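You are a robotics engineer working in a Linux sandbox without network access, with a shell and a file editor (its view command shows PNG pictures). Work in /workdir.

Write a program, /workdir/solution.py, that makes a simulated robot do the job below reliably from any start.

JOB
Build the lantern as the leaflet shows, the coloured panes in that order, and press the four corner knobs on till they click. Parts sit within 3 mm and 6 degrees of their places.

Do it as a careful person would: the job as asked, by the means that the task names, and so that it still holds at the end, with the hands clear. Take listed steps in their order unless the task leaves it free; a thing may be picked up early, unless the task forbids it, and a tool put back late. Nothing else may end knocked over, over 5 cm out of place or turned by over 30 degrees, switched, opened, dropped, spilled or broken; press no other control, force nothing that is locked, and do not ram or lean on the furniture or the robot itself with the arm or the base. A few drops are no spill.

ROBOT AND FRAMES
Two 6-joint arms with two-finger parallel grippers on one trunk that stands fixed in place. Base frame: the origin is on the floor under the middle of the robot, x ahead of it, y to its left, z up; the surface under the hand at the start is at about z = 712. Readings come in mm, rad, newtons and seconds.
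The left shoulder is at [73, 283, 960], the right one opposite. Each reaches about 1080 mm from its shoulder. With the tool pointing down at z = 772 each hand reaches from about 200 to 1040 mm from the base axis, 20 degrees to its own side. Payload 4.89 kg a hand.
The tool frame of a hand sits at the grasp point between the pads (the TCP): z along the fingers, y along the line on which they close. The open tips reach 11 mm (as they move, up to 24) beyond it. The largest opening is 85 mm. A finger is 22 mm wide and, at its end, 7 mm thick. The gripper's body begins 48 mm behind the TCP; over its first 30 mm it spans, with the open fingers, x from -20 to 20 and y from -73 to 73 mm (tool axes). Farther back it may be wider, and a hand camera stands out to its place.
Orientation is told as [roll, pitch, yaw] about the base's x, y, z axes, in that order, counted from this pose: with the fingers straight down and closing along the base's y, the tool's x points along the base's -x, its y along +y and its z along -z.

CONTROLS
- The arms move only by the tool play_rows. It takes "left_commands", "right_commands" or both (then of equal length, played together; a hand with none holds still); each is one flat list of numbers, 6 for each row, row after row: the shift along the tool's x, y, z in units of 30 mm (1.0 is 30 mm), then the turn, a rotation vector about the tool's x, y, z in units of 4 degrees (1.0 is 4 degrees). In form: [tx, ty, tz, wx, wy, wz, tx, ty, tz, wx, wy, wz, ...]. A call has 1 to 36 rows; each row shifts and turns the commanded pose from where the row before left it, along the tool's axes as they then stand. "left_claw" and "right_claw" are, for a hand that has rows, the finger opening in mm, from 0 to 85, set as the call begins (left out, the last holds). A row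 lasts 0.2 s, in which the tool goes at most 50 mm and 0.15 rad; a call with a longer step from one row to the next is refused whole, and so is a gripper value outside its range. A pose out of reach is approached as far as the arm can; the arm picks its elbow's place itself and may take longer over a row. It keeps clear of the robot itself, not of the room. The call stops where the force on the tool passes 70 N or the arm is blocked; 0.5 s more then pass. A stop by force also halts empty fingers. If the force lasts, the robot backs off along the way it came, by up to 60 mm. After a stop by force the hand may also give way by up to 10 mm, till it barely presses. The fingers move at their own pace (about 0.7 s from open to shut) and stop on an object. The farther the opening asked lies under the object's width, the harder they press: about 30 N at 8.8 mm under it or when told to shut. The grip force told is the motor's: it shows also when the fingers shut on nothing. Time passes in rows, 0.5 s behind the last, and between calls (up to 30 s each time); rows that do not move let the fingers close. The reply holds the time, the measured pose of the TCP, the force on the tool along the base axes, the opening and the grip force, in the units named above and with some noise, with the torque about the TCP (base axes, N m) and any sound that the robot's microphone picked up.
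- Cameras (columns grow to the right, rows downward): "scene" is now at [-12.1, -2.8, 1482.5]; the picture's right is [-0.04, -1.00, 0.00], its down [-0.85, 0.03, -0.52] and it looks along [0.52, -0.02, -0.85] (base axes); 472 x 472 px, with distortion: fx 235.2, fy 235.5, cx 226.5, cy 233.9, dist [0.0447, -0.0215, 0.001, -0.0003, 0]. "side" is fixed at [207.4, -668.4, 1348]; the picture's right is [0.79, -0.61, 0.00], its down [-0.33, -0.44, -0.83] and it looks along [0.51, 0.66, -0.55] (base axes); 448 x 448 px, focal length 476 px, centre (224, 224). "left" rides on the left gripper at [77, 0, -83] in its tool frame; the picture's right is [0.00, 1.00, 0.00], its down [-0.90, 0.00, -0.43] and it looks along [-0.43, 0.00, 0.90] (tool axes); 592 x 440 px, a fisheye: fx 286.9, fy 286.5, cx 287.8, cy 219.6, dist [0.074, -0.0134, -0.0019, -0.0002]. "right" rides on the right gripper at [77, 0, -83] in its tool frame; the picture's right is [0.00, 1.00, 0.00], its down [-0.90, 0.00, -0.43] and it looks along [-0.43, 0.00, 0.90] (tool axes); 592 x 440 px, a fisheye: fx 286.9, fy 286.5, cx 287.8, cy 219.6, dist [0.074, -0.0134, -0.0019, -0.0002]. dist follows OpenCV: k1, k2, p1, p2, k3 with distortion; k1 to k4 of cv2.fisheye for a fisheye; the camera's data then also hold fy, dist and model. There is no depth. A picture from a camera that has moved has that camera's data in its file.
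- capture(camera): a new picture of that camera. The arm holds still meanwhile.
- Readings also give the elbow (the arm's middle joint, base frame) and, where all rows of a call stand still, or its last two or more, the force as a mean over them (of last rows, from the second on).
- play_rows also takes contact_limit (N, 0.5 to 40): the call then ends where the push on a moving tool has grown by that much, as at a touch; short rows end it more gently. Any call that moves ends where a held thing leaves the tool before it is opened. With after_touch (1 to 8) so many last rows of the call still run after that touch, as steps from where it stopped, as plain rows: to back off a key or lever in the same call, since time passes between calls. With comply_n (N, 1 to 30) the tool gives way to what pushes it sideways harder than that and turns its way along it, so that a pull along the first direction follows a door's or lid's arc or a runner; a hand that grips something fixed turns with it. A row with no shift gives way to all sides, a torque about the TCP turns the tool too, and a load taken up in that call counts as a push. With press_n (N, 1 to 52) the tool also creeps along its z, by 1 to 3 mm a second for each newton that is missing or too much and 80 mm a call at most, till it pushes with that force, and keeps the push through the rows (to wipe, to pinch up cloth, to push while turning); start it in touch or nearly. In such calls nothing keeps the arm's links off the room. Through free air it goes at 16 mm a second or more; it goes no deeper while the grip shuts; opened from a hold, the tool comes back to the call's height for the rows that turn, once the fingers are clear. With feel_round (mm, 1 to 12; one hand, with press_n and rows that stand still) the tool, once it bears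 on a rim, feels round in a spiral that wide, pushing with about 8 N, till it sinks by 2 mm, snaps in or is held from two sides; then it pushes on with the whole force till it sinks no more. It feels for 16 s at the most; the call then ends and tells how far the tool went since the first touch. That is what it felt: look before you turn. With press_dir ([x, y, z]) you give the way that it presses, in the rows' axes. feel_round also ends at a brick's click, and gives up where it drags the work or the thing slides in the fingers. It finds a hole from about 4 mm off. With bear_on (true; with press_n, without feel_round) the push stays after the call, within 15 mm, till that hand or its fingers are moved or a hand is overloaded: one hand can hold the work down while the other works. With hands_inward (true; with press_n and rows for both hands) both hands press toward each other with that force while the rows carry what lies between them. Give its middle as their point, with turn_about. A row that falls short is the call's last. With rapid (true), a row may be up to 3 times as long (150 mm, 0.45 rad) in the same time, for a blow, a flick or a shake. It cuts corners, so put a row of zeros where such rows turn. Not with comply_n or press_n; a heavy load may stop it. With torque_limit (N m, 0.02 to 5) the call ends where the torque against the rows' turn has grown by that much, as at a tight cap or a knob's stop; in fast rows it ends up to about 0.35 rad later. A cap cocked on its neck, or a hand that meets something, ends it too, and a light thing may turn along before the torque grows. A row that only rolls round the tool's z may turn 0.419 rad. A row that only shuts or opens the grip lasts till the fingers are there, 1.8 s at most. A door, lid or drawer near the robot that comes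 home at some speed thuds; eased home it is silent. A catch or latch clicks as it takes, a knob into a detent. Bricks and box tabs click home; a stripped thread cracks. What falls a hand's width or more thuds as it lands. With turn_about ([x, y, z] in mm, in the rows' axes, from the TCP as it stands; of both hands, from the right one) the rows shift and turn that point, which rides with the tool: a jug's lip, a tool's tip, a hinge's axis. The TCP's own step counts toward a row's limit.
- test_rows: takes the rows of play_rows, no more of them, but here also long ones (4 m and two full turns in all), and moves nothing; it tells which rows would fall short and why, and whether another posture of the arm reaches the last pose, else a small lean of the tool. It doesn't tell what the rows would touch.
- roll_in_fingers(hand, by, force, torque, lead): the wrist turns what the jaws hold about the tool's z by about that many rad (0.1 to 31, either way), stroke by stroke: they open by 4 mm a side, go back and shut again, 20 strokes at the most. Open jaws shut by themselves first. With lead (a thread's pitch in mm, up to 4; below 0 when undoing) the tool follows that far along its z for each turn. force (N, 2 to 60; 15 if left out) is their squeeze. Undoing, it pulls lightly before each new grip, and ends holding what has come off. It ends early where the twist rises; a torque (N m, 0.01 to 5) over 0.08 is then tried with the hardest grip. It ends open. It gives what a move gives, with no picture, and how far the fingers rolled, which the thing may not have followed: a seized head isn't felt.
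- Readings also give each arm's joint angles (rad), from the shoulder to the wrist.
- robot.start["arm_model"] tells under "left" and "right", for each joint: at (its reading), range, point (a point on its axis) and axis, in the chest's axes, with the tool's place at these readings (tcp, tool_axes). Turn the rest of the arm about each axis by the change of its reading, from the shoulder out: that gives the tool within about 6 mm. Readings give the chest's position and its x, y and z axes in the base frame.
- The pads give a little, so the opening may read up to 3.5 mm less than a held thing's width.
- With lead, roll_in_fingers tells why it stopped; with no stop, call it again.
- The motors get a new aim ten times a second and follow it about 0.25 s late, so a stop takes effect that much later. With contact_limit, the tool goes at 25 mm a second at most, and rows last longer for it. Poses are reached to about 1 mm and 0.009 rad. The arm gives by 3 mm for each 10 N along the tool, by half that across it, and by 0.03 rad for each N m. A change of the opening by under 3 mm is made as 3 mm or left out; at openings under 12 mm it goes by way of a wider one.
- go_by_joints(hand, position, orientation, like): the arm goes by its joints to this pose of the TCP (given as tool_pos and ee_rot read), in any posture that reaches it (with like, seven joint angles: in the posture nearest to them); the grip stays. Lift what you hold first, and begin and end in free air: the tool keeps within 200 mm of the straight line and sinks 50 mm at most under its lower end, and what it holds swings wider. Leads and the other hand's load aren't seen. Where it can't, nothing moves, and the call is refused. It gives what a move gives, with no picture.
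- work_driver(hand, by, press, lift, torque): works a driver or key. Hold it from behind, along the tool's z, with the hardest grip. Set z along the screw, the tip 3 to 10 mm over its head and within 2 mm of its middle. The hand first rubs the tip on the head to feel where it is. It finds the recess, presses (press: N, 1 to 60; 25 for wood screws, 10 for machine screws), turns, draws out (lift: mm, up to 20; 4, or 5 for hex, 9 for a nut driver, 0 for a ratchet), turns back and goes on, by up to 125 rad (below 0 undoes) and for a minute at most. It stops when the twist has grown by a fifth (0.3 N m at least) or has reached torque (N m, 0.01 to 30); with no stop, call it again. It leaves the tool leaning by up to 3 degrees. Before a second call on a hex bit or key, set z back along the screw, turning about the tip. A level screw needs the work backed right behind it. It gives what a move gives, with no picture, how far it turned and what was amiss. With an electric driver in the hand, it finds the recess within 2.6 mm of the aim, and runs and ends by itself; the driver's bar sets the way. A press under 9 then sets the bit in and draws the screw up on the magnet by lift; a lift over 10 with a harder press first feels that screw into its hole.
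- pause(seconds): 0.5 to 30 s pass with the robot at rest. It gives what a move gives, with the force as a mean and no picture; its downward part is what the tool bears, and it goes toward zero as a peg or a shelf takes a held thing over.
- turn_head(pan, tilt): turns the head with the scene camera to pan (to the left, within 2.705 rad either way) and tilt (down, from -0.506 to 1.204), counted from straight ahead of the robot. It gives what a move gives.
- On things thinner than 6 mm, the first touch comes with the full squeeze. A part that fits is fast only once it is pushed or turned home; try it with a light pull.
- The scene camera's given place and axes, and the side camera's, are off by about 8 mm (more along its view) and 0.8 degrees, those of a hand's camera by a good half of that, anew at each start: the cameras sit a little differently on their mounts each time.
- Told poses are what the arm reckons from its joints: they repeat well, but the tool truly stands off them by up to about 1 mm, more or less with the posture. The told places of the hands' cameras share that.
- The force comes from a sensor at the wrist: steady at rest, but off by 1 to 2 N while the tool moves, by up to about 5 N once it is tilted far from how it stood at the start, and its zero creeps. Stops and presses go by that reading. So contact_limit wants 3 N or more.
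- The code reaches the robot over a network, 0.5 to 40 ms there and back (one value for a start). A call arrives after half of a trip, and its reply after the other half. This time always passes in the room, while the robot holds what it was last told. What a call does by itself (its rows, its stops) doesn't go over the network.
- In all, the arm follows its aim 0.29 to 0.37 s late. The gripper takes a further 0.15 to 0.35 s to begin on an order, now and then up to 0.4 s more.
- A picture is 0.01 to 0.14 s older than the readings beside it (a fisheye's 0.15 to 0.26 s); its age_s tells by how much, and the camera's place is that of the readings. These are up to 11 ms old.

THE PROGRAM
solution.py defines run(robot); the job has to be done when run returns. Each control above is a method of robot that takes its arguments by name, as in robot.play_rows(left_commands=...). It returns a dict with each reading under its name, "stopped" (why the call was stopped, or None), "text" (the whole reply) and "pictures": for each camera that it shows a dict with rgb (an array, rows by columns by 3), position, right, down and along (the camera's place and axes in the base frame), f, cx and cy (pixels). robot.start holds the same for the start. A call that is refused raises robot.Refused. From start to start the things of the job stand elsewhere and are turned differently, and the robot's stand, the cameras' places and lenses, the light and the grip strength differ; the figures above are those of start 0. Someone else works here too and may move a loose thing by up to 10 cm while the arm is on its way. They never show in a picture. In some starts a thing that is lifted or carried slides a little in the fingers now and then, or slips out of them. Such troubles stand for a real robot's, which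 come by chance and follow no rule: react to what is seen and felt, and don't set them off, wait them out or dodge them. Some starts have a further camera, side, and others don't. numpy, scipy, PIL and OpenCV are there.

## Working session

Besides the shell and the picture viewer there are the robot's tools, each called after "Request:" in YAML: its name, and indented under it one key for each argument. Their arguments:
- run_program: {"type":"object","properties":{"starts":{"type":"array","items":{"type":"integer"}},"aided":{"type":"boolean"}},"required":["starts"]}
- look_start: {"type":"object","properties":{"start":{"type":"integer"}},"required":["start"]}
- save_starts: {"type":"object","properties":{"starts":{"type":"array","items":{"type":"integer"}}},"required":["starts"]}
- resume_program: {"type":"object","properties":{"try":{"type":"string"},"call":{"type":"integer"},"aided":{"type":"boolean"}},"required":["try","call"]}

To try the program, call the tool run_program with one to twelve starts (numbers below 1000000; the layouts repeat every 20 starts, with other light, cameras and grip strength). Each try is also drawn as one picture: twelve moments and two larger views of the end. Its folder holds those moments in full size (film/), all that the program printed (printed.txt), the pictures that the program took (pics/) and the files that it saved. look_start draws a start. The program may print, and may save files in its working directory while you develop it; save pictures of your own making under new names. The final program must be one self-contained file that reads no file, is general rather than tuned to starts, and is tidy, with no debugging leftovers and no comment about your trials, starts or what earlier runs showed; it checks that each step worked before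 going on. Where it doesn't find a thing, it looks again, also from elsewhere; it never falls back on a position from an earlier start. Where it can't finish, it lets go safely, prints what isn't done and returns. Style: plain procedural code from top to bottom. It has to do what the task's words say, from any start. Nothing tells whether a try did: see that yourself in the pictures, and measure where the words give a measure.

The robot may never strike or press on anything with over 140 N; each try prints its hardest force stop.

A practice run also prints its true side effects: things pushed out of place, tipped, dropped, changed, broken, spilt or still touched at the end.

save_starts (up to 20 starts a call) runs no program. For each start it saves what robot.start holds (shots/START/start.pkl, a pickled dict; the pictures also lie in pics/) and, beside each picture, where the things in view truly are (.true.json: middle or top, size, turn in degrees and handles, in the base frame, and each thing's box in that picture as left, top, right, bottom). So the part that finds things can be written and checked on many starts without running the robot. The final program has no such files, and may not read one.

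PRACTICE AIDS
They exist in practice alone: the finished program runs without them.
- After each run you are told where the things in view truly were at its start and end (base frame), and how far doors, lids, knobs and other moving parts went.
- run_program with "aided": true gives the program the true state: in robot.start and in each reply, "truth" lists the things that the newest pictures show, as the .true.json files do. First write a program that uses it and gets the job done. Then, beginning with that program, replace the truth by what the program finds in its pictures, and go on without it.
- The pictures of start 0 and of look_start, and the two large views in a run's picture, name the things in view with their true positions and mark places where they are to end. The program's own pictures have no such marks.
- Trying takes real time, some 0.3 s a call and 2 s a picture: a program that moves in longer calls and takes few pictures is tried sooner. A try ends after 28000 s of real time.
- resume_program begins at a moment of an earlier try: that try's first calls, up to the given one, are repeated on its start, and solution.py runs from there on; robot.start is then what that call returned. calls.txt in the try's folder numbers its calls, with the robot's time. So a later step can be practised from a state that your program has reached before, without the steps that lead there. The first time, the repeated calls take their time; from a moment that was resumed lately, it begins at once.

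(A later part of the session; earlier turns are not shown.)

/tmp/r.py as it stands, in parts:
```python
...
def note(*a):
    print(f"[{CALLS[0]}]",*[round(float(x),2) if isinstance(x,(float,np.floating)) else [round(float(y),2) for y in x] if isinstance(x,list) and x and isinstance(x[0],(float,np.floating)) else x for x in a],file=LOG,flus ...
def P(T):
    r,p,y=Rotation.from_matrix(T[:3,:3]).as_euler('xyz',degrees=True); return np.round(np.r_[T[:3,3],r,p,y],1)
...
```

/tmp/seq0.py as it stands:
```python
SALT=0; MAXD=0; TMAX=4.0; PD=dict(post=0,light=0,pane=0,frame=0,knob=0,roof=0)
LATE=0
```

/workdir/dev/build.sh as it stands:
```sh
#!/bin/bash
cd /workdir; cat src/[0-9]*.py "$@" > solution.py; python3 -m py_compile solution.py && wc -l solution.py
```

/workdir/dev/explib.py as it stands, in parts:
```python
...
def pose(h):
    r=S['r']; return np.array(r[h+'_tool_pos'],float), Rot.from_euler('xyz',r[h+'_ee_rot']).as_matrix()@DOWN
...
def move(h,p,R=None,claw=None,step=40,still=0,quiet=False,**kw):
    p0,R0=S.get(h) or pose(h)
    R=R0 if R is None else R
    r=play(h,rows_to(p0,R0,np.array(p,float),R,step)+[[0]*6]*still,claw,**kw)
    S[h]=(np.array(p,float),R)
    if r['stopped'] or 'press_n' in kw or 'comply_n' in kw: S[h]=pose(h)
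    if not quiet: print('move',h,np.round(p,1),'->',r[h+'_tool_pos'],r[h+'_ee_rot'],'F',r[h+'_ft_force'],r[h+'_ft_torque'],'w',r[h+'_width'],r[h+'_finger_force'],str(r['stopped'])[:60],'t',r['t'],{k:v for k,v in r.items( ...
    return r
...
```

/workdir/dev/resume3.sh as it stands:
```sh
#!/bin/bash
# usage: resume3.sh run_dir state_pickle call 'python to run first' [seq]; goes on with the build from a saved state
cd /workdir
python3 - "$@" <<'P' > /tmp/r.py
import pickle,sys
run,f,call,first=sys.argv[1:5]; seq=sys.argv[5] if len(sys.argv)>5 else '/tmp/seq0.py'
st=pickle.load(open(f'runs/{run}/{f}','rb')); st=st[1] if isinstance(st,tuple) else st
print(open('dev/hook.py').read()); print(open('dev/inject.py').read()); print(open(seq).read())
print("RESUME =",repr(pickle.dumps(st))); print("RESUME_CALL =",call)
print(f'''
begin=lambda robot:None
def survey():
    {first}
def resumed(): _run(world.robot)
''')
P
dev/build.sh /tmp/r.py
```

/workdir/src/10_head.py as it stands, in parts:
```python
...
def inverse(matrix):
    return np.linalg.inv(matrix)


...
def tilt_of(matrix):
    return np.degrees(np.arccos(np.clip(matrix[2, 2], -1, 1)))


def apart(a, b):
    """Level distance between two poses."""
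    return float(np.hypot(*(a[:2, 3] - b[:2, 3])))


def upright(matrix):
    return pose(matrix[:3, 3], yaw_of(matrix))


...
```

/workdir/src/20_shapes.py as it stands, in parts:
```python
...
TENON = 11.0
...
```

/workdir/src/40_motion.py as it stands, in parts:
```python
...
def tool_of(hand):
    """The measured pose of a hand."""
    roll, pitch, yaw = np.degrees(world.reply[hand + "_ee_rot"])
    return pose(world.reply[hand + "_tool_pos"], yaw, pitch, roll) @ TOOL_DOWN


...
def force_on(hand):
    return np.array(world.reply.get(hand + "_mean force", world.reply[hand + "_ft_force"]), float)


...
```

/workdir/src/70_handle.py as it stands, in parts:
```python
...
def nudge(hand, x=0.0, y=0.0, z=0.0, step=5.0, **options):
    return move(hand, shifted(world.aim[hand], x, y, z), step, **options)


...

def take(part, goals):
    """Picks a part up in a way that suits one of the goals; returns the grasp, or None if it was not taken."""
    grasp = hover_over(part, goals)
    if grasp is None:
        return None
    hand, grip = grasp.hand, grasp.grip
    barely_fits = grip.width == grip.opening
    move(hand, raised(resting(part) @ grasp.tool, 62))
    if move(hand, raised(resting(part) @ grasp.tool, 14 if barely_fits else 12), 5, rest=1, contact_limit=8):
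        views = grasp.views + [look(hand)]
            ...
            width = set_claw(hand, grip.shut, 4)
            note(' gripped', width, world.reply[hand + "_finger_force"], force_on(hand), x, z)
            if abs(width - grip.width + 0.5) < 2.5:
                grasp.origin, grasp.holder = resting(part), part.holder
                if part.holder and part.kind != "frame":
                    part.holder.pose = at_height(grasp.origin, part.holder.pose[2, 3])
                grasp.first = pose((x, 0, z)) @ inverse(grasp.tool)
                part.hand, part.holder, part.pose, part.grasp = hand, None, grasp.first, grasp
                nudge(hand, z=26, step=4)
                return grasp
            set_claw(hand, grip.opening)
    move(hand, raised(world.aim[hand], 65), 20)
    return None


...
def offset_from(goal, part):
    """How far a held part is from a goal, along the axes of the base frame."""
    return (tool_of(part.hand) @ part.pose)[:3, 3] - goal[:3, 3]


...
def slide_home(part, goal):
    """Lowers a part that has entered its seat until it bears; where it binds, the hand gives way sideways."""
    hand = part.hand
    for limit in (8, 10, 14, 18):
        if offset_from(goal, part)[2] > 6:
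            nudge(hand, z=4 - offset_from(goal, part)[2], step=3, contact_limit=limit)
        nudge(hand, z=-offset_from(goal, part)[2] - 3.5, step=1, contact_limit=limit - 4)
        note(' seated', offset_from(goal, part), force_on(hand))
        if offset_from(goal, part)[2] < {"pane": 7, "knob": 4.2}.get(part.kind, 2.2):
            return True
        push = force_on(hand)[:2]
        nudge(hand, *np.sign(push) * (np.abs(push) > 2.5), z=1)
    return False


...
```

```bash
cd /workdir; cat src/50_find.py
```

```text
# ---------------------------------------------------------------- finding the parts

# Ranges of log(red / green), log(blue / green) and log(green), all relative to the purple board.
TINTS = {
    "board": ((-0.09, 0.08), (-0.13, 0.12), (-0.8, 0.7)),
    "base": ((0.15, 0.32), (-0.66, -0.33), (-0.6, 0.35)),
    "frame": ((0.12, 0.32), (-0.64, -0.30), (-0.6, 0.35)),
    "post": ((0.05, 0.28), (-0.85, -0.56), (-0.9, 1.0)),
    "knob": ((-0.08, 0.32), (-1.6, -0.74), (-0.9, 1.5)),
    "light": ((-0.22, -0.03), (-0.40, -0.14), (0.45, 2.0)),
    "roof": ((0.29, 0.70), (-1.3, -0.52), (-0.8, 1.5)),
    "red pane": ((0.62, 3.0), (-0.7, 0.3), (-1.8, 1.0)),
    "green pane": ((-3.0, -0.4), (-1.3, -0.45), (-0.8, 1.5)),
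    "blue pane": ((-3.0, -0.2), (0.14, 2.0), (-1.2, 1.2)),
    "yellow pane": ((-0.05, 0.26), (-3.0, -1.05), (-0.2, 1.5)),
}

# foot: its origin's height above the board; heights and share: where and how surely its colour shows from above;
# size: its length; core: points inside it that have its colour.
Looks = namedtuple("Looks", "foot heights share size core")
LOOKS = {
    "base": Looks(16, (16,), 0.6, 130, block((-36, -26, 26, 36), (-36, -18, 0, 18, 36), (0,))),
    "frame": Looks(8, (17,), 0.5, 120, square(36, 9) + square(54, 9) + circle(40, 9, count=12)),
    "post": Looks(12, (22, 34, 50, 80), 0.8, 18, block((-5, 5), (-5, 5), (15, 30, 45, 60, 75, 88))),
    "pane": Looks(0, (25, 75), 0.6, 85, block((-34, 34), (0,), (30, 55, 80)) + block(range(-39, 40, 6), (0,), (90,))),
    "roof": Looks(6, (14, 20), 0.5, 66, circle(26, 7, count=12) + circle(18, 14, count=12)),
    "light": Looks(0, (10, 17), 0.5, 38, circle(13, 17, count=12) + circle(10, 12, count=6)),
    "knob": Looks(0, (6, 12), 0.4, 17, circle(5, 11, count=8) + circle(3, 14, count=4)),
}

# How a part that was dropped may come to rest: tipped by these angles, and in how fine steps to try its heading.
TIPPED = {"post": ((90, 78, 102, 55, 35, 18), 6), "pane": ((90, 76, 62, 48, 34, 17), 6),
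          "frame": ((0, 10, 20, 35, 50, 68), 6), "knob": ((86, 107, 151, 175), 12),
          "light": ((90, 135, 20), 12), "roof": ((119, 100, 45, 20), 6)}
KIT = {"base": 1, "frame": 1, "blue pane": 1, "green pane": 1, "yellow pane": 1, "red pane": 1,
       "post": 4, "roof": 1, "light": 1, "knob": 4}
ROUND = ("knob", "light")
CELL = 2.0


def parts_named(name):
    return [part for part in world.parts if part.name == name]


def the(name):
    return parts_named(name)[0]


def is_missing(name):
    return len(parts_named(name)) < KIT[name]


def built_parts():
    return [part for part in world.parts if part.built]


def hues_of(view):
    """The picture's colours, measured as in TINTS."""
    if view.hues is None:
        logs = np.log(cv2.GaussianBlur(view.image, (0, 0), 0.9) + 4)
        red, green, blue = logs.transpose(2, 0, 1)
        purple = ((red + blue) / 2 - green > 0.1) & (np.abs(blue - red - 0.06) < 0.2) & (green > 3.5)
        if purple.sum() > 3000:
            world.board_colour[view.hand] = np.median(logs[purple], axis=0)
        red, green, blue = (logs - world.board_colour.get(view.hand, np.log([94, 82, 100]))).transpose(2, 0, 1)
        view.hues = np.dstack([red - green, blue - green, green]).astype(np.float32)
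    return view.hues


def tint(view, name):
    """A mask of the pixels that have a part's colour."""
    if name not in view.tints:
        low, high = np.array(TINTS[name]).T
        view.tints[name] = np.all((hues_of(view) > low) & (hues_of(view) < high), axis=2).astype(np.float32)
    return view.tints[name]


def tint_shares(views, part, moves, others=()):
    """How much of what should be seen of a part has its colour, after each of some moves in its own frame."""
    total, count = np.zeros(len(moves)), 0
    for view in views:
        place, core = place_in(view, part), np.array(LOOKS[part.kind].core, float)
        core = core[in_sight(view, carry(place, core), None, [other for other in others if other is not part])]
        if len(core):
            total += sample(tint(view, part.name), project(view, carry_each(place @ np.array(moves), core))).sum(axis=1)
            count += len(core)
    return total / max(count, 6)


def tint_share(views, part, others=()):
    return tint_shares(views, part, [np.eye(4)], others)[0]


def evidence(views, part):
    """How surely the pictures show a part at its pose, from edges and colour; about 0.3 and up is there."""
    return match(views, part, world.parts) * min(1.0, tint_share(views, part, world.parts) / 0.45)


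def unobstructed(view, level):
    """A mask of the pixels that show neither the fingers nor a known part that might hide another at some level."""
    mask = np.ones(view.rgb.shape[:2], np.float32)
    parts = [part for part in world.parts if not part.hand and part.kind not in ("base", "rails", "leaflet")]
    obstacles = [carry(view.tool, piece.corners) for piece in view.fingers]
    obstacles += [carry(part.pose, piece.corners) for part in parts for piece in SHAPES[part.kind].solids
                  if level < UP_HIGH or part.kind == "knob"]
    for corners in obstacles:
        cv2.fillConvexPoly(mask, cv2.convexHull(project(view, corners).astype(np.int32)), 0)
    return mask


def patches(views, name, heights, area, share=0.6):
    """Rectangles round the places above which the pictures show a colour, the largest first.

    The area to search and each rectangle are a pose with the half sizes along its x and y.
    """
    place, half = area
    cells = np.stack(np.meshgrid(*(np.arange(-h, h, CELL) for h in half), [0.0], indexing="ij"), -1)[:, :, 0]
    grid = carry(at_height(place, BOARD_Z), cells)
    hits, seen = 0.0, 0.0
    for view in views:
        mask, free = tint(view, name), unobstructed(view, BOARD_Z + min(heights))
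        for height in heights:
            spots = grid + (0, 0, height)
            pixels = project(view, spots)
            weight = sample(free, pixels) * in_picture(view, pixels) * unit(eye(view)[:3, 3] - spots)[..., 2] ** 3
            for leaflet in parts_named("leaflet"):
                shown = weight > 0
                weight[shown] *= ~hidden(spots[shown], eye(view)[:3, 3], SHAPES["leaflet"].solids, leaflet.pose, 0)
            hits, seen = hits + weight * sample(mask, pixels), seen + weight
    blobs = (cv2.blur(hits / (seen + 0.01 * len(heights)), (3, 3)) > share).astype(np.uint8)
    blobs = cv2.morphologyEx(blobs, cv2.MORPH_CLOSE, np.ones((3, 3), np.uint8))
    contours = cv2.findContours(blobs, cv2.RETR_EXTERNAL, cv2.CHAIN_APPROX_SIMPLE)[0]
    found = []
    for contour in sorted(contours, key=cv2.contourArea, reverse=True):
        corners = cv2.boxPoints(cv2.minAreaRect(contour))[:, ::-1] * CELL - half
        short, long = sorted((corners[1] - corners[0], corners[2] - corners[1]), key=np.linalg.norm)
        middle = place @ pose((*corners.mean(axis=0), 0), np.degrees(np.arctan2(long[1], long[0])))
        found.append((at_height(middle, BOARD_Z), (np.linalg.norm([long, short], axis=1) + CELL) / 2))
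    return found


def turn_to_grooves(views, post):
    """Turns a post's pose by quarter turns until its grooves lie on the dark stripes; tells whether that is sure."""
    faces, stripes = turns_of(post.pose, range(0, 360, 90)), np.zeros(4)
    for (index, face), view in itertools.product(enumerate(faces), views):
        spots = carry(face, block((-9.1,), (-5.5, 0, 5.5), range(8, 90, 6)))
        seen = in_sight(view, spots, post, world.parts).reshape(3, -1).all(axis=0)
        x, y, _ = carry(inverse(face), eye(view)[:3, 3])
        if seen.sum() > 3 and -9 - x > 0.5 * abs(y):
            left, middle, right = np.log(sample(view.image, project(view, spots)[None]).sum(axis=2) + 12).reshape(3, -1)
            stripes[index] += np.clip(np.median((np.minimum(left, right) - middle)[seen]) - 0.13, -0.13, 0.2)
    scores = stripes + np.roll(stripes, -1)
    post.pose = faces[int(np.argmax(scores))]
    note('grooves', np.round(stripes, 2))
    return np.ptp(np.sort(scores)[-2:]) > 0.1


def inside_board(points):
    """How far points lie inside the board's outline."""
    return np.min(BOARD - np.abs(carry(inverse(world.board), points)[..., :2]), axis=-1)


def lantern_top():
    """The height of the built frame, of the posts' shoulders once all of them stand, or else of the base."""
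    built = Counter(part.kind for part in built_parts())
    return BOARD_Z + BASE_HEIGHT + POST_HEIGHT * (built["post"] == 4) + FRAME_HEIGHT * built["frame"]


def ground_at(points):
    """The height of the table, the board or the lantern under some points: its base, or its top if they are there."""
    heights = np.where(inside_board(points) > 0, BOARD_Z, TABLE_Z)
    for base in parts_named("base"):
        level = lantern_top() if np.mean(points[..., 2]) > UP_HIGH else BOARD_Z + BASE_HEIGHT
        heights = np.where(np.abs(carry(inverse(base.pose), points)[..., :2]).max(axis=-1) < 65, level, heights)
    return heights


def ground_under(part):
    """The height that an upright part stands at; None where it may lean on the board's edge."""
    on, off = {"light": (6, -24), "roof": (8, -45)}.get(part.kind, (0, -3))
    inside = inside_board(part.pose[:3, 3])
    if off < inside <= on:
        return BOARD_Z if on == 0 else None
    return float(ground_at(part.pose[:3, 3]))


def gap_under(kind, place):
    """How far a part at a pose is above the ground."""
    points = carry(place, part_points(kind))
    return float(np.min(points[:, 2] - ground_at(points)))


def rested(kind, spot, attitude):
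    """The pose of a part that rests in some attitude with its middle over a spot."""
    place = pose(spot - carry(attitude, middle_of(kind))) @ attitude
    return shifted(place, z=-gap_under(kind, place))


def laid(kind, spot, heading, tipped, sideways=False):
    """The pose of a part that is tipped towards a heading."""
    facing = pose(yaw=90 if kind == "pane" else 0) @ pose(pitch=90 * sideways)
    return rested(kind, spot, pose(yaw=heading, pitch=tipped) @ facing)


def fallen_poses(kind, spot):
    angles, step = TIPPED[kind]
    return [laid(kind, spot, heading, angle, sideways) for sideways in {False, kind == "pane"}
            for angle in angles for heading in range(0, 360, step)]


def standing_poses(kind, spot):
    headings = {"post": range(0, 90, 10), "pane": range(0, 180, 6), "roof": range(0, 90, 6)}.get(kind, (0,))
    return [laid(kind, spot, heading, 0, sideways) for sideways in {False, kind == "pane"} for heading in headings]


def similar_poses(part):
    """The attitudes that a part may have where only its place and heading are well known."""
    if part.kind == "pane" and tilt_of(part.pose) < 6:
        return [upright(part.pose) @ pose(roll=lean) for lean in (-2, -1, 0, 1, 2)]
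    return turns_of(part.pose, range(0, 90, 6) if part.kind == "roof" else (0,))


def coloured_poses(views, name, starts, reach):
    """Poses that lie well on the pixels of a part's colour: shifted start poses, and others bred from the best."""
    kind, random = name.split()[-1], np.random.default_rng(0)
    middle = pose(middle_of(kind))
    points = random.choice(SHAPES[kind].points[SHAPES[kind].sharp], 50)
    points += 0.08 * (middle_of(kind) - points)
    masks = [np.where(unobstructed(view, starts[0][2, 3]) > 0, tint(view, name), np.float32(0.5)) for view in views]
    maps = [cv2.GaussianBlur(mask, (0, 0), 2) for mask in masks]

    def best_of(places, count):
        spots = carry_each(places, points)
        scores = sum(sample(image, project(view, spots)).mean(axis=1) for view, image in zip(views, maps))
        return places[np.argsort(-scores)[:count]]

    moves = shifts(spread_of(reach, reach / 6), spread_of(reach, reach / 6), (0, 8, 16))
    best = bred = best_of(np.vstack([best_of(moves @ start, 1) for start in starts]), 80)
    for scale in (1.2, 1, 0.8, 0.6, 0.4, 0.3):
        steps = scale * random.normal(size=(100, 6)) * (5, 5, 5, 0.15, 0.15, 0.15)
        changes = np.array([small_move(step) for step in steps])
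        trials = (bred @ middle)[:, None] @ changes @ inverse(middle)
        winners = [best_of(np.vstack([family, [parent]]), 2) for parent, family in zip(bred, trials)]
        bred = best_of(np.vstack(winners), 60)
    return [*best, *bred[:40]]


def refine(views, part):
    """Fits a part that is about at its pose, and rests it on the ground where it should; returns the evidence."""
    if has_fallen(part):
        for spans, slack in (((5, 4, 3, 2), 2), ((3, 2, 2), 0.4)):
            if part.kind in ROUND:
                part.pose = part.pose @ pose(yaw=np.degrees(np.arctan2(-part.pose[2, 1], -part.pose[2, 0])))
            points = carry(part.pose, part_points(part.kind))
            pivot = inverse(part.pose) @ pose(points[points[:, 2].argmin()] if slack < 1 else points.mean(axis=0))
            gap = gap_under(part.kind, part.pose)
            grounded = slack < 1 and gap < 3
            tilt = 0.3 if part.kind == "knob" else 8
            spread = (5, 5, slack if grounded else 2, tilt, tilt, 8)
            fit(views, [loose([part], spread, shifted(part.pose, z=-gap * grounded), pivot)], world.parts, spans)
        return evidence(views, part)
    tilt = {"light": 12, "roof": 8, "frame": 4, "knob": 3, "pane": 2}.get(part.kind, 1)
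    fit(views, [loose([part], (5, 5, 2, tilt, tilt, 5))], world.parts)
    level = at_height(upright(part.pose), (ground_under(part) or 0) + LOOKS[part.kind].foot)
    if part.kind not in ("base", "frame") and tilt_of(part.pose) < 8 and abs(level[2, 3] - part.pose[2, 3]) < 7.5:
        tilt = {"roof": 4, "pane": 2}.get(part.kind, 0.5)
        fit(views, [loose([part], (5, 5, 0.3, tilt, tilt, 5), level)], world.parts, spans=(3, 2, 2))
    return evidence(views, part)


def home_in(views, part, starts, reach, lifts=(0,)):
    """Finds a part that lies within some reach of one of some poses; returns the evidence."""
    step = max(1.5, reach / 9)
    moves = shifts(spread_of(reach, step), spread_of(reach, step), lifts)
    guesses, results = [], []
    for start in starts:
        guesses.append((best_pose(views, part, [start], inverse(start) @ moves @ start, world.parts, 0.3), part.pose))
    for _, part.pose in sorted(guesses, key=lambda guess: -guess[0])[:3 + len(starts) // 20]:
        results.append((refine(views, part), part.pose))
    score, part.pose = max(results, key=lambda result: result[0])
    return score


def home_in_any_way_up(views, part, reach):
    """Finds which way up a round part lies. Shine and shade mislead, so each picture's hues count once more."""
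    spot = centre_of(part)[:3, 3]
    hues = [SimpleNamespace(**{**vars(view), "image": 80 * hues_of(view)[..., [1, 1, 1]], "flow": None})
            for view in views]
    return home_in(views + hues, part, fallen_poses(part.kind, spot) + standing_poses(part.kind, spot), reach)


def depth_in(part, other):
    """How deep a part reaches into another."""
    points = carry(inverse(other.pose) @ part.pose, part_points(part.kind))
    return max(-np.min(np.max(points @ piece.planes[:, :3].T + piece.planes[:, 3], axis=1))
               for piece in SHAPES[other.kind].solids)


def is_taken(part):
    """Whether a part's middle lies in, right beside or under a known one, or a fallen part runs through the lantern."""
    if has_fallen(part) and any(max(depth_in(part, other), depth_in(other, part)) > 4.2 for other in built_parts()):
        return True
    middle = carry(part.pose, np.mean(LOOKS[part.kind].core, axis=0))
    margin = 0 if has_fallen(part) else 3
    return any(hidden(middle[None], middle + (0, 0, 300), SHAPES[other.kind].solids, other.pose, margin)[0]
               for other in world.parts if other.kind not in ("base", "rails") and not other.hand)


def free_holders(kind):
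    return [holder for holder in parts_named(HOLDERS[kind]) if all(part.holder is not holder for part in world.parts)]


def holder_of(part):
    """The stand, rack, rails or stops that an upright part rests in; None if all of them are known to be elsewhere."""
    holders = parts_named(HOLDERS[part.kind])
    holder = next((holder for holder in holders if apart(holder.pose, part.pose) < 8 and tilt_of(part.pose) < 8), None)
    if holder is None and len(holders) < sum(count for name, count in KIT.items() if name.endswith(part.kind)):
        yaw = yaw_of(the("base").pose if part.kind == "frame" else part.pose)
        holder = new_part(HOLDERS[part.kind], at_height(pose(part.pose[:3, 3], yaw), BOARD_Z + LOOKS[part.kind].foot))
        world.parts.append(holder)
    return holder


def adopt(found, least):
    """Adds the best supported of some parts to the known ones, as long as the kit has more of them."""
    for score, part in sorted(found, key=lambda item: -item[0]):
        if score > least and not is_taken(part) and is_missing(part.name):
            if part.kind in HOLDERS and not has_fallen(part):
                part.holder = holder_of(part)
                if part.holder is None and part.kind != "frame" and score < 0.46:
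                    continue
            note('found', part.name, round(score, 2), P(part.pose))
            world.parts.append(part)


def candidates(views, name, area):
    """Parts of a name that seem to stand upright in an area, each with its evidence."""
    kind = name.split()[-1]
    foot, heights, share, size, core = LOOKS[kind]
    fitting = [patch for patch in patches(views, name, heights, area, share) if 0.3 < 2 * patch[1][0] / size < 3.2]
    found = []
    for place, half in fitting[:12]:
        yaw = yaw_of(place) if kind == "pane" else wrap(yaw_of(place if kind in ("base", "frame") else area[0]), 90)
        part = new_part(name, pose(place[:3, 3] + (0, 0, foot), yaw))
        near = [view for view in views if in_sight(view, carry(part.pose, core)).mean() > 0.4]
        near = sorted(near, key=lambda view: np.linalg.norm(eye(view)[:3, 3] - part.pose[:3, 3]))[:3]
        if near:
            reach, lifts = min(8 + abs(half[0] - size / 2), 26), (0,) if kind in HOLDERS else (-6, -3, 0)
            found.append((home_in(near, part, similar_poses(part), reach, lifts), part))
    return found


def stray_patches(views, name, area):
    """Patches of a part's colour and about its size that no known part explains, also on top of the lantern."""
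    kind, chosen = name.split()[-1], []
    length = np.ptp(part_points(kind), axis=0).max()
    layers = [(lantern_top() + 12 - BOARD_Z, (the("base").pose, np.array([110, 110])), 1)] * (lantern_top() > UP_HIGH)
    layers += [(10, area, 3)] + [(45, area, 2)] * (kind in ("post", "pane"))
    for height, layer, count in layers:
        found = [(shifted(place, z=height), half) for place, half in patches(views, name, (height,), layer, 0.5)
                 if 0.15 < 2 * half[0] / length < 2 and 2 * half[1] > 5]
        chosen += sorted(found, key=lambda patch: inside_board(patch[0][:3, 3]) < 0)[:count]
    return sorted(chosen, key=lambda patch: inside_board(patch[0][:3, 3]) < 0)


def twisted_poses(part):
    """A part's pose turned about its middle: round the vertical, round its own axis, end for end or in its plane."""
    middle, level = pose(middle_of(part.kind)), centre_of(part)
    poses = [place @ inverse(level) @ part.pose for place in turns_of(level, spread_of(45, 3))]
    if part.kind == "pane":
        return poses + [part.pose @ middle @ pose(pitch=turn) @ inverse(middle) for turn in spread_of(90, 4)]
    if part.kind == "post":
        poses += turns_of(part.pose @ middle @ pose(roll=180) @ inverse(middle), range(0, 360, 10))
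    return poses + turns_of(part.pose, range(0, 360, 10) if part.kind in ("post", "frame", "roof") else ())


def find_close(views, name, area):
    """Finds a missing part in any attitude, from close pictures of a small area."""
    kind = name.split()[-1]
    found = [] if kind in ROUND else candidates(views, name, area)
    for holder in free_holders(kind) if kind in HOLDERS else ():
        if apart(holder.pose, area[0]) < 100:
            part = new_part(name, holder.pose)
            found.append((home_in(views, part, similar_poses(part), 4.5), part))
    for place, half in stray_patches(views, name, area):
        part = new_part(name, pose(place[:3, 3]))
        reach = 12 + abs(half[0] - np.ptp(part_points(kind), axis=0).max() / 2)
        if kind in ROUND:
            home_in_any_way_up(views, part, reach)
            found.append((home_in_any_way_up(views, part, 3), part))
        else:
            starts = fallen_poses(kind, place[:3, 3]) + standing_poses(kind, place[:3, 3])
            home_in(views, part, coloured_poses(views, name, starts, reach), 4.5, (-4, 0, 4))
            home_in(views, part, twisted_poses(part), 13)
            found.append((home_in(views, part, twisted_poses(part), 3, (-3, 0, 3)), part))
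        note('  stray', name, P(place)[:2], half, found[-1][0], P(part.pose), tilt_of(part.pose))
        if found[-1][0] > 0.6 and not is_taken(part):
            break
    for _, part in found:
        part.studied = kind == "knob"
    adopt(found, 0.38)
```

```bash
cd /workdir; cat dev/ed.py; python3 - <<'P'
f='src/70_handle.py'; s=open(f).read()
old='''def take(part, goals):
'''
new='''def lift_out(part):
    """Lifts a part that was just gripped. A post that leans in a hole is righted first, or it would lift the base."""
    hand, tenon = part.hand, part.pose @ pose((0, 0, 3 - TENON))
    if part.kind == "post" and 4 < tilt_of(tool_of(hand) @ tenon) < 30:
        move(hand, upright(tool_of(hand) @ tenon) @ inverse(tenon), 1, contact_limit=12)
        note('  righted', P(tool_of(hand) @ part.pose), force_on(hand))
    nudge(hand, z=26, step=4)


def take(part, goals):
'''
assert s.count(old)==1; s=s.replace(old,new)
old='''                nudge(hand, z=26, step=4)
                return grasp
'''
new='''                lift_out(part)
                return grasp
'''
assert s.count(old)==1; s=s.replace(old,new)
old='''    """Lowers a part that has entered its seat until it bears; where it binds, the hand gives way sideways."""
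'''
new='''    """Lowers a part that has entered its seat until it bears; tells whether it is down.

    Where it binds on the last stretch, the hand gives way sideways. Higher up that would lever the posts apart.
    """
'''
assert s.count(old)==1; s=s.replace(old,new)
old='''            return True
        push = force_on(hand)[:2]
'''
new='''            return True
        if offset_from(goal, part)[2] > 20:
            break
        push = force_on(hand)[:2]
'''
assert s.count(old)==1; s=s.replace(old,new)
open(f,'w').write(s)
P
dev/resume3.sh 035_start106 state_posts.pkl 141 'check_posts()'
```

```text
def sub(f,a,b):
    f='/workdir/src/'+f; s=open(f).read(); assert s.count(a)==1,(f,a,s.count(a)); open(f,'w').write(s.replace(a,b))
def cut(f,start,end,b):
    """replace from start up to (not including) end"""
    f='/workdir/src/'+f; s=open(f).read(); assert s.count(start)==1,(f,start,s.count(start))
    i=s.index(start); j=s.index(end,i+1) if end else len(s); open(f,'w').write(s[:i]+b+s[j:])
2261 solution.py
```

Request:
resume_program:
  try: "035_start106"
  call: 141
  aided: true

```text
start 106: the program ran to its end; ended at 821 s after 359 calls; force stops 0; side effects: none; picture: runs/044_start106/film.png
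truly, at the start (base frame, mm): grooved lantern post middle [675.0, 280.0, 778.0], turned -90.0 degrees; grooved lantern post middle [675.0, 210.0, 778.0], turned -90.0 degrees; grooved lantern post middle [600.0, 280.0, 778.0], turned 0.0 degrees; grooved lantern post middle [600.0, 210.0, 778.0], turned 0.0 degrees; red resin pane middle [679.0, -355.0, 763.0], turned -90.0 degrees; yellow resin pane middle [609.0, -220.0, 763.0], turned -90.0 degrees; green resin pane middle [679.0, -220.0, 763.0], turned -90.0 degrees; blue resin pane middle [609.0, -355.0, 763.0], turned -90.0 degrees; battery tea light middle [465.0, 53.0, 736.0], turned -89.0 degrees; lantern top frame middle [490.0, -220.0, 730.0], turned -90.0 degrees; copper lantern roof middle [451.0, -369.0, 744.0], turned 28.0 degrees; corner knob middle [607.0, 60.0, 728.0], turned 26.0 degrees; corner knob middle [563.0, 170.0, 728.0], turned -50.0 degrees; corner knob middle [506.0, 138.0, 728.0], turned 140.0 degrees; corner knob middle [482.0, -103.0, 728.0], turned 145.0 degrees; twine roll middle [923.0, -161.0, 1034.0], turned -90.0 degrees
truly, at the end (base frame, mm): grooved lantern post middle [559.0, -97.0, 782.0], turned 180.0 degrees; grooved lantern post middle [653.0, -96.0, 782.0], turned -92.0 degrees; grooved lantern post middle [653.0, -2.0, 782.0], turned 0.0 degrees; grooved lantern post middle [559.0, -3.0, 782.0], turned 91.0 degrees; red resin pane middle [559.0, -49.0, 779.0], turned -90.0 degrees; yellow resin pane middle [606.0, -97.0, 779.0], turned 0.0 degrees; green resin pane middle [654.0, -48.0, 779.0], turned -90.0 degrees; blue resin pane middle [606.0, -2.0, 779.0], turned -180.0 degrees; battery tea light middle [605.0, -49.0, 747.0], turned -133.0 degrees;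 lantern top frame middle [606.0, -49.0, 831.0], turned 0.0 degrees; copper lantern roof middle [606.0, -49.0, 854.0], turned 91.0 degrees; corner knob middle [559.0, -97.0, 845.0], turned 42.0 degrees; corner knob middle [653.0, -96.0, 845.0], turned -62.0 degrees; corner knob middle [559.0, -3.0, 845.0], turned 126.0 degrees; corner knob middle [653.0, -2.0, 845.0], turned 131.0 degrees
The lantern is built.
```

```bash
cd /workdir; python3 dev/sum.py 044; grep -E "stands|STRAYED|righted|snap|final" runs/044_start106/log.txt | cut -c1-150 | awk '{printf "%s | ", $0} NR%3==0{print ""}'; sed -n 12,26p runs/044_start106/log.txt | cut -c1-170
```

```text
106: poR1 liR1 blR1 grR1 yeL1 reR1 frL1 knL1 * knR1 * knL1 * knR1 * roR1 DONE 493 t 802.8 cpu 58
[144]   stands [652.5  -2. ] 0.69 0.44 | [144]   stands [557.5  -1.9] 0.68 0.3 | [144]   stands [557.4 -96.9] 0.61 0.14 | 
[144]   stands [652.4 -97. ] 0.41 1.24 | [146]   stands [652.9 -97.4] 0.22 0.7 | [148]   stands [652.7 -97.2] 0.42 1.1 | 
[148] STRAYED 0.66 [652.7 -97.2 732.1  -0.    0.1 -90. ] [653.2 -98.2 738.1  -5.1   8.4 -90.7] | [158]   righted [653.8 -94.9 740.2   0.3   0.4 -89. ] [-0.1 -0.3 -1.1] | [177]   stands [653.8  -0.9] 0.7 0.57 | 
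[177]   stands [558.8  -1.6] 0.74 0.21 | [177]   stands [559.5 -96.6] 0.75 0.53 | [177]   stands [654.5 -95.9] 0.7 0.35 | 
[205]   stands [653.6  -0.8] 0.71 0.53 | [205]   stands [558.6  -1.4] 0.75 0.14 | [205]   stands [559.2 -96.4] 0.73 0.65 | 
[205]   stands [654.2 -95.7] 0.7 0.35 | [231]   stands [653.6  -0.5] 0.64 0.48 | [231]   stands [558.6  -1.3] 0.75 0.18 | 
[231]   stands [559.4 -96.3] 0.78 0.37 | [231]   stands [654.4 -95.5] 0.72 0.37 | [257]   stands [653.7  -0.3] 0.47 0.5 | 
[257]   stands [558.7  -1.2] 0.73 0.43 | [257]   stands [559.6 -96.2] 0.75 0.53 | [257]   stands [654.6 -95.3] 0.75 0.21 | 
[259]   stands [653.7   0.3] 0.64 0.39 | [287]   stands [652.9  -0.9] 0.6 0.38 | [287]   stands [557.9  -1.9] 0.66 0.42 | 
[287]   stands [558.9 -96.9] 0.61 0.29 | [287]   stands [653.9 -95.9] 0.44 0.34 | [289]   stands [653.9 -95.6] 0.62 0.62 | 
[317]   stands [654.   -0.2] 0.42 0.35 | [317]   stands [559.  -1.] 0.59 0.25 | [317]   stands [559.8 -96. ] 0.72 0.33 | 
[317]   stands [654.8 -95.2] 0.64 0.64 | [319]   stands [653.9   0.4] 0.61 0.59 | [373]   !! None {'heard': 'snap'} | 
[405]   !! None {'heard': 'snap'} | [437]   !! None {'heard': 'snap'} | [467]   !! None {'heard': 'snap'} | 
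[499] final [('base', [0.49, 0.44]), ('fram', [0.63, 0.71]), ('blue', []), ('gree', []), ('yell', []), ('red ', []), ('post', [0.74]), ('post', [0.77, | [148] take post right 3.9 [ 660.3 -110.1  817.8    8.5    5.     0.1] -> [652.8 -97.4 813.    0.1   0.    0. ]
[151]  loose post [0.85, 0.77] [653.6 -97.9 738.5  -4.7   8.9 -89.5] 10.01
[154]  loose post [0.86, 0.78] [653.3 -97.9 739.8  -4.4   8.8 -89.4] 9.8
[157]  gripped 17.9 33.7 [-0.75 -0.33 -0.45] 0.66 -0.1
[158]   righted [653.8 -94.9 740.2   0.3   0.4 -89. ] [-0.1 -0.3 -1.1]
[163]  held post 0.76 [0.76, 0.7] [ 0.88 -0.05  0.13  0.2   0.28 -0.03]
[163]  lantern [ 0.08  0.87  0.6  -0.02 -0.05  0.33] [605.3 -48.9 732.8   0.1  -0.    0.3] [0.77, 0.72, 0.88, 0.49]
[165]  held post 0.77 [0.77, 0.71] [ 0.84 -0.04  0.2   0.18  0.42 -0.05]
[165]  lantern [ 0.25  0.21  0.62 -0.11 -0.02  0.18] [605.6 -48.6 733.4  -0.   -0.    0.5] [0.7, 0.73, 0.87, 0.62]
[169]   probe [-1 -1] [-0.3   0.05 -4.62] [-1.2  0.4 -0.6] [0.24 0.14 0.06]
[171]  seated [-0.3  -0.25  0.98] [-0.4 -0.3  0. ]
[174]  check post 0.81 [-0.22  0.14 -0.07  0.21  0.18  0.62]
[174] MARK post t 287.3 cpu 6
[177]  lantern [ 1.1  -0.1  -0.57  0.08 -0.04 -0.06] [606.7 -48.7 732.9   0.   -0.1   0.5] [0.58, 0.68, 0.74, 0.75, 0.69]
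[177]   stands [653.8  -0.9] 0.7 0.57
```

View /workdir/runs/044_start106/film.png

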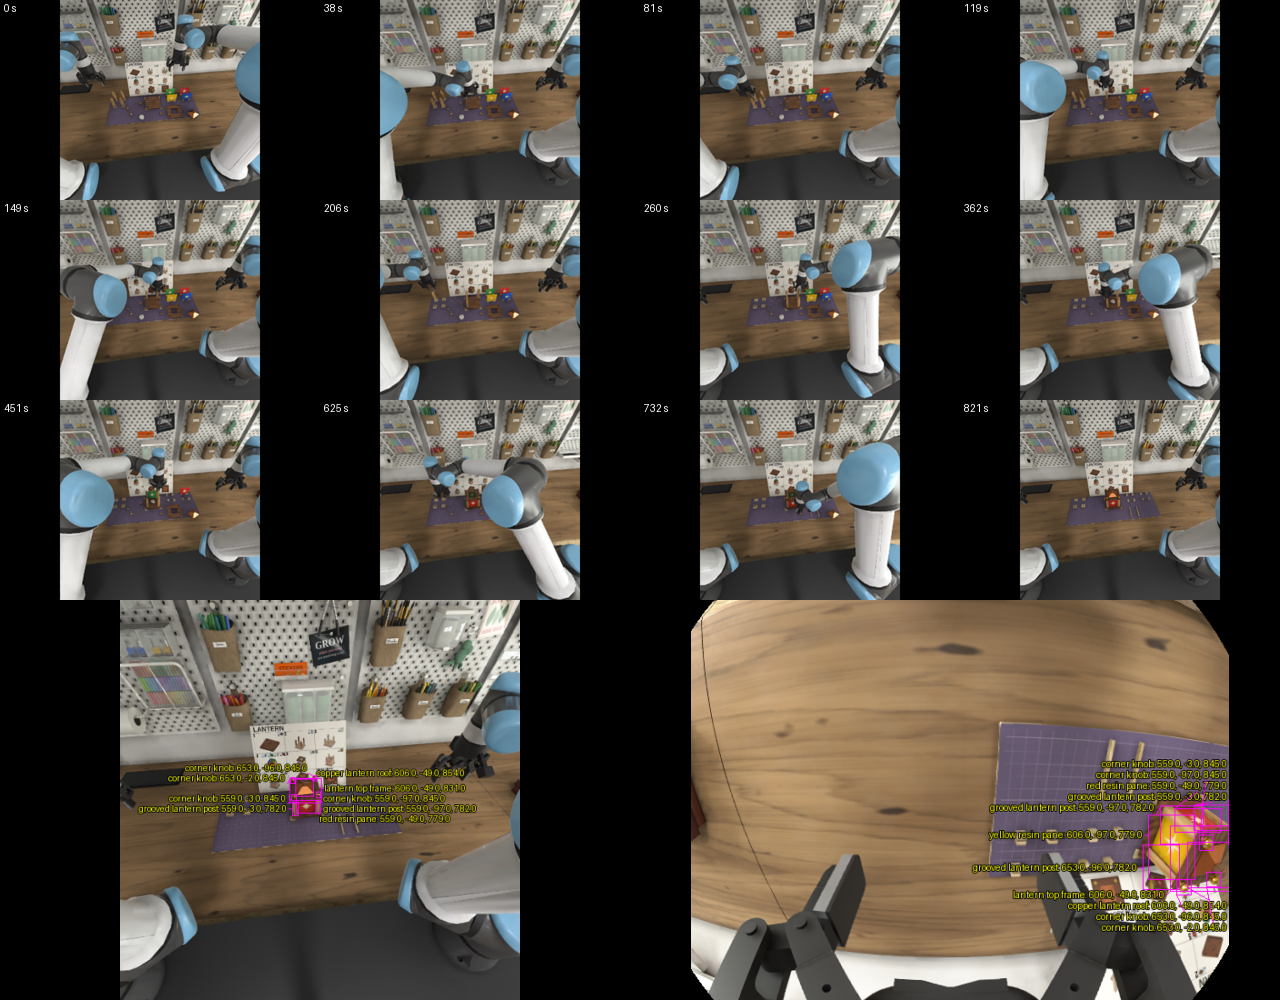

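```bash
cd /workdir; dev/resume3.sh 035_start106 k217_green_pane_c.pkl 217 'check_posts()'; sed -n 215,219p runs/035_start106/calls.txt
```

```text
2261 solution.py
215 357.9 s play_rows
216 359.5 s play_rows
217 359.5 s capture
218 362.5 s play_rows
219 365.9 s play_rows
```

Request:
resume_program:
  try: "035_start106"
  call: 217
  aided: true

```text
start 106: the program ran to its end; ended at 1255 s after 520 calls; force stops 0; side effects: none; picture: runs/045_start106/film.png
truly, at the start (base frame, mm): grooved lantern post middle [675.0, 280.0, 778.0], turned -90.0 degrees; grooved lantern post middle [675.0, 210.0, 778.0], turned -90.0 degrees; grooved lantern post middle [600.0, 280.0, 778.0], turned 0.0 degrees; grooved lantern post middle [600.0, 210.0, 778.0], turned 0.0 degrees; red resin pane middle [679.0, -355.0, 763.0], turned -90.0 degrees; yellow resin pane middle [609.0, -220.0, 763.0], turned -90.0 degrees; green resin pane middle [679.0, -220.0, 763.0], turned -90.0 degrees; blue resin pane middle [609.0, -355.0, 763.0], turned -90.0 degrees; battery tea light middle [465.0, 53.0, 736.0], turned -89.0 degrees; lantern top frame middle [490.0, -220.0, 730.0], turned -90.0 degrees; copper lantern roof middle [451.0, -369.0, 744.0], turned 28.0 degrees; corner knob middle [607.0, 60.0, 728.0], turned 26.0 degrees; corner knob middle [563.0, 170.0, 728.0], turned -50.0 degrees; corner knob middle [506.0, 138.0, 728.0], turned 140.0 degrees; corner knob middle [482.0, -103.0, 728.0], turned 145.0 degrees; twine roll middle [923.0, -161.0, 1034.0], turned -90.0 degrees
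truly, at the end (base frame, mm): grooved lantern post middle [559.0, -98.0, 782.0], turned 180.0 degrees; grooved lantern post middle [653.0, -97.0, 782.0], turned -90.0 degrees; grooved lantern post middle [652.0, -3.0, 782.0], turned 1.0 degrees; grooved lantern post middle [558.0, -4.0, 782.0], turned 91.0 degrees; red resin pane middle [559.0, -51.0, 779.0], turned -89.0 degrees; yellow resin pane middle [606.0, -98.0, 779.0], turned 1.0 degrees; green resin pane middle [653.0, -50.0, 779.0], turned -89.0 degrees; blue resin pane middle [605.0, -3.0, 779.0], turned -179.0 degrees; battery tea light middle [605.0, -51.0, 747.0], turned -128.0 degrees; lantern top frame middle [606.0, -50.0, 831.0], turned 0.0 degrees; copper lantern roof middle [607.0, -50.0, 854.0], turned 90.0 degrees; corner knob middle [559.0, -98.0, 845.0], turned 41.0 degrees; corner knob middle [653.0, -97.0, 845.0], turned -63.0 degrees; corner knob middle [558.0, -4.0, 845.0], turned 126.0 degrees; corner knob middle [652.0, -3.0, 845.0], turned 133.0 degrees
The lantern is built.
```

```bash
cd /workdir; python3 dev/sum.py 045; grep -E "STRAYED|righted|final|take |found" runs/045_start106/log.txt | cut -c1-150 | head -30
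```

```text
106: t0 t4 poL1 slid[-1,0,1,0,-3,-1] t0 poR1 blR1 t1 again@459 grR2 yeL1 slid[-4,0,1,0,0,0] reR1 frL1 knL1 * knR1 * knL1 * knR2 * roR1 DONE 727 t 1232.3 cpu 149
[224] STRAYED 0.7 [653.8 -96.6 732.8   0.   -0.  -90. ] [652.9 -97.3 739.3  -2.9   9.6 -89.6]
[224] take blue pane right 0.6 [606.2  -1.6 811.7   0.    0.    0. ] -> [ 681.  -218.3  796.9    0.     0.    90.1]
[253] found blue pane 0.59 [ 681.4 -220.   717.4    0.1   -0.1   90. ]
[253] take green pane right 0.9 [653.8 -49.1 811.8   0.    0.   89.7] -> [ 611.3 -353.7  796.9    0.     0.    90.1]
[285] found green pane 0.56 [ 608.  -356.4  717.7   -1.7    0.4   90.2]
[285] take post left 3.2 [ 657.  -110.7  819.    -2.9    9.6  -89.6] -> [653.7 -96.5 813.7   0.   -0.  -90. ]
[296]   righted [652.9 -91.5 737.6   0.3   0.1 -89.8] [ 0.  -0.2  0. ]
[318] STRAYED 0.0 [652.2  -2.1 732.2   0.1   0.    0.9] [650.7  -4.8 743.3   7.4 -18.9   0.3]
[336] found post 0.52 [ 681.4 -171.4  729.9    0.2   -0.5    2.9]
[349] take post right 5.1 [ 681.2 -172.7  810.     0.     0.    92.3] -> [652.3  -2.3 813.2   0.1   0.    0.9]
[376] take blue pane right 1.1 [ 681.4 -220.   796.3    0.     0.    90. ] -> [606.   -2.2 811.6  -0.    0.1   0.9]
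[402] take green pane right 1.3 [ 608.  -356.4  796.6    0.     0.    90.2] -> [654.  -48.8 811.1   0.1  -0.1  90.8]
[405] take green pane right 1.2 [ 603.2 -349.7  796.9    0.     0.    90.1] -> [654.  -48.8 811.1   0.1  -0.1  90.8]
[459] found green pane 0.69 [ 610.5 -365.3  717.8   -0.9    0.1   91.1]
[459] take green pane right 1.3 [ 610.5 -365.3  796.8    0.     0.    91.1] -> [653.3 -48.5 811.3   0.   -0.1  90.7]
[489] take yellow pane left 0.6 [ 610.6 -219.2  796.7    0.     0.   -89.7] -> [607.2 -96.9 811.4   0.1   0.1   0.9]
[493] take yellow pane left 0.6 [ 604.1 -226.2  797.     0.     0.   -90. ] -> [607.2 -96.9 811.4   0.1   0.1   0.9]
[495] take yellow pane left 0.6 [ 609.2 -218.   796.9    0.     0.   -90.4] -> [607.2 -96.9 811.4   0.1   0.1   0.9]
[521] take red pane right 1.3 [ 681.1 -354.3  796.9    0.     0.    90.5] -> [558.4 -50.9 811.3   0.1  -0.1  90.7]
[549] take frame left 0.5 [ 534.5 -219.2  743.7    0.     0.   -89.7] -> [605.9  -4.8 843.2   0.1   0.1   0.7]
[576] take knob left 2.8 [605.9  62.2 746.6   0.  -12.  -60.2] -> [558.4 -96.6 863.   -0.  -12.  -44.6]
[605] take knob right 0.1 [562.1 172.2 744.8   0.    0.   43.9] -> [654.4 -96.6 860.9  -0.   -0.1  30.9]
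[637] take knob left 0.0 [505.1 139.7 744.7   0.    0.  -30.2] -> [557.8  -2.9 861.6   0.    0.  -44.3]
[670] take knob right 0.1 [ 481.8 -102.1  744.9    0.     0.    44.9] -> [652.9  -2.1 860.7  -0.    0.   30.9]
[703] take roof right 0.4 [ 452.1 -368.6  773.3    0.     0.   -17.2] -> [605.8 -50.5 883.8  -0.   -0.1  45.7]
[735] final [('base', [0.4, 0.42]), ('fram', [0.6, 0.7]), ('yell', []), ('red ', []), ('post', [0.74, 0.6]), ('post', [0.73, 0.64]), ('post', [0.78]),
```

```bash
cd /workdir; awk -F'[][]' '($2>=402 && $2<=520)' runs/045_start106/log.txt | grep -v -E "stands|lantern" | cut -c1-170; ls runs/045_start106 | grep -E "k4[0-9][0-9]_(green|yellow)"
```

```text
[402] take green pane right 1.3 [ 608.  -356.4  796.6    0.     0.    90.2] -> [654.  -48.8 811.1   0.1  -0.1  90.8]
[405]  loose green pane [0.5, 0.52] [ 603.2 -349.7  718.     1.7   -0.2   90.1] 1.7
[405] take green pane right 1.2 [ 603.2 -349.7  796.9    0.     0.    90.1] -> [654.  -48.8 811.1   0.1  -0.1  90.8]
[407]  loose green pane [0.5, 0.48] [ 602.8 -346.2  718.1    2.1   -1.9   89.8] 2.87
[410]  loose green pane [0.48, 0.5] [ 607.1 -347.   718.1   -0.6   -1.    89.9] 1.12
[414]  gripped 2.8 28.8 [ 2.87 -0.02 -0.57] -0.08 -0.1
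[418]  held green pane 0.63 [0.6, 0.63] [ 3.47  0.23  5.28 -0.57 -4.01 -0.24]
[420]  held green pane 0.74 [0.74, 0.66] [ 3.51  0.22  5.23 -0.54 -4.07 -0.2 ]
[424]   probe [-1  0] [-0.53  0.53 -5.94] [-0.3  0.2 -0.6] [-0.5  -0.71  0.34]
[426]  seated [ 0.08  0.83 84.98] [ 0.6 -0.5  0.2]
[431]  held green pane 0.67 [0.67, 0.65] [ 3.48  0.24  5.24 -0.56 -3.94 -0.24]
[433]  held green pane 0.74 [0.74, 0.68] [ 3.    0.23  5.41 -0.58 -3.52 -0.23]
[436]   probe [0 0] [ 0.51  0.06 -5.04] [ 0.2 -0.2 -0.6] [-0.11 -0.01  0.45]
[438]  seated [ 1.75 -0.62 84.69] [ 0.5  0.2 -0.2]
[443]  held green pane 0.7 [0.7, 0.65] [ 2.74  0.08  5.6  -0.54 -3.19 -0.15]
[445]  held green pane 0.7 [0.7, 0.63] [ 2.81  0.08  5.74 -0.69 -2.93 -0.36]
[449]   probe [-1  1] [-0.62  0.45 -4.98] [-0.7 -0.6 -0.6] [ 0.05 -0.24  0.48]
[451]  seated [-0.99  0.25 -3.88] [-2.5  0.   0.2]
[459]   stray green pane [ 638.2 -354.1] [31. 13.] 0.69 [ 610.5 -365.3  717.8   -0.9    0.1   91.1] 0.87
[459] found green pane 0.69 [ 610.5 -365.3  717.8   -0.9    0.1   91.1]
[459] TRUE green pane [609.0, -366.0, 763.0] -90.0 1 EST [ 609.83 -365.25  762.8 ]
[459]    tilt 0.88
[459] AGAIN green pane
[459] take green pane right 1.3 [ 610.5 -365.3  796.8    0.     0.    91.1] -> [653.3 -48.5 811.3   0.   -0.1  90.7]
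[461]  loose green pane [0.81, 0.73] [ 610.7 -364.   718.    -0.6   -0.2   90.7] 0.66
[464]  loose green pane [0.83, 0.75] [ 610.9 -364.1  717.6   -0.5   -0.3   90.6] 0.57
[468]  gripped 2.8 28.8 [-1.41 -0.05 -0.88] -0.32 -0.43
[472]  held green pane 0.75 [0.75, 0.68] [ 0.2   0.07  0.01 -0.1  -0.21 -0.12]
[474]  held green pane 0.78 [0.78, 0.7] [ 0.52  0.09 -0.65 -0.14 -0.33 -0.15]
[478]   probe [1 0] [0.77 0.51 0.86] [ 0.1 -0.5 -0.4] [ 0.02 -0.02  0.52]
[481]   probe [-1  0] [-0.23  0.09 -4.44] [ 0.2  0.1 -1. ] [ 0.02 -0.08  0.52]
[483]  seated [-0.13 -0.41  0.76] [ 0.1  0.1 -0.3]
[486]  check green pane 0.84 [ 0.   -0.15  0.08  0.05  0.02  1.1 ]
[486] MARK green t 834.9 cpu 107
[489] take yellow pane left 0.6 [ 610.6 -219.2  796.7    0.     0.   -89.7] -> [607.2 -96.9 811.4   0.1   0.1   0.9]
[493]  loose yellow pane [0.47, 0.7] [ 604.1 -226.2  718.     0.9    0.2   90. ] 0.95
[493] take yellow pane left 0.6 [ 604.1 -226.2  797.     0.     0.   -90. ] -> [607.2 -96.9 811.4   0.1   0.1   0.9]
[495]  loose yellow pane [0.75, 0.76] [ 609.2 -218.   717.9   -2.3   -1.    89.6] 2.5
[495] take yellow pane left 0.6 [ 609.2 -218.   796.9    0.     0.   -90.4] -> [607.2 -96.9 811.4   0.1   0.1   0.9]
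[497]  loose yellow pane [0.74, 0.65] [ 610.  -216.7  718.    -2.8   -1.5   90. ] 3.17
[500]  loose yellow pane [0.72, 0.63] [ 609.9 -217.1  718.1   -2.8   -1.3   90.1] 3.09
[503]  gripped 2.8 29.1 [-1.38  0.96  0.74] -0.15 -0.37
[507]  held yellow pane 0.8 [0.63, 0.8] [-3.97 -0.05  0.59 -0.13 -0.11 -0.28]
[509]  held yellow pane 0.91 [0.91, 0.83] [-4.19 -0.05  1.22 -0.18 -0.06 -0.3 ]
[512]   probe [0 0] [ 0.27 -0.51 -4.22] [0.  0.8 0. ] [-0.    0.65 -0.09]
[514]  seated [ 0.61 -0.61  0.57] [0.6 0.5 0.5]
[517]  check yellow pane 0.85 [ 0.    0.16  0.1  -0.24 -0.01 -0.31]
[517] MARK yellow t 886.3 cpu 111
k405_green_pane_h.pkl
k407_green_pane_h.pkl
k410_green_pane_g.pkl
k418_green_pane_a.pkl
k420_green_pane_a.pkl
k431_green_pane_a.pkl
k433_green_pane_a.pkl
k443_green_pane_a.pkl
k445_green_pane_a.pkl
k459_green_pane_i0.pkl
k459_green_pane_i1.pkl
k459_green_pane_i2.pkl
k461_green_pane_h.pkl
k464_green_pane_g.pkl
k472_green_pane_a.pkl
k474_green_pane_a.pkl
k486_green_pane_c.pkl
k493_yellow_pane_h.pkl
k495_yellow_pane_h.pkl
k497_yellow_pane_h.pkl
```

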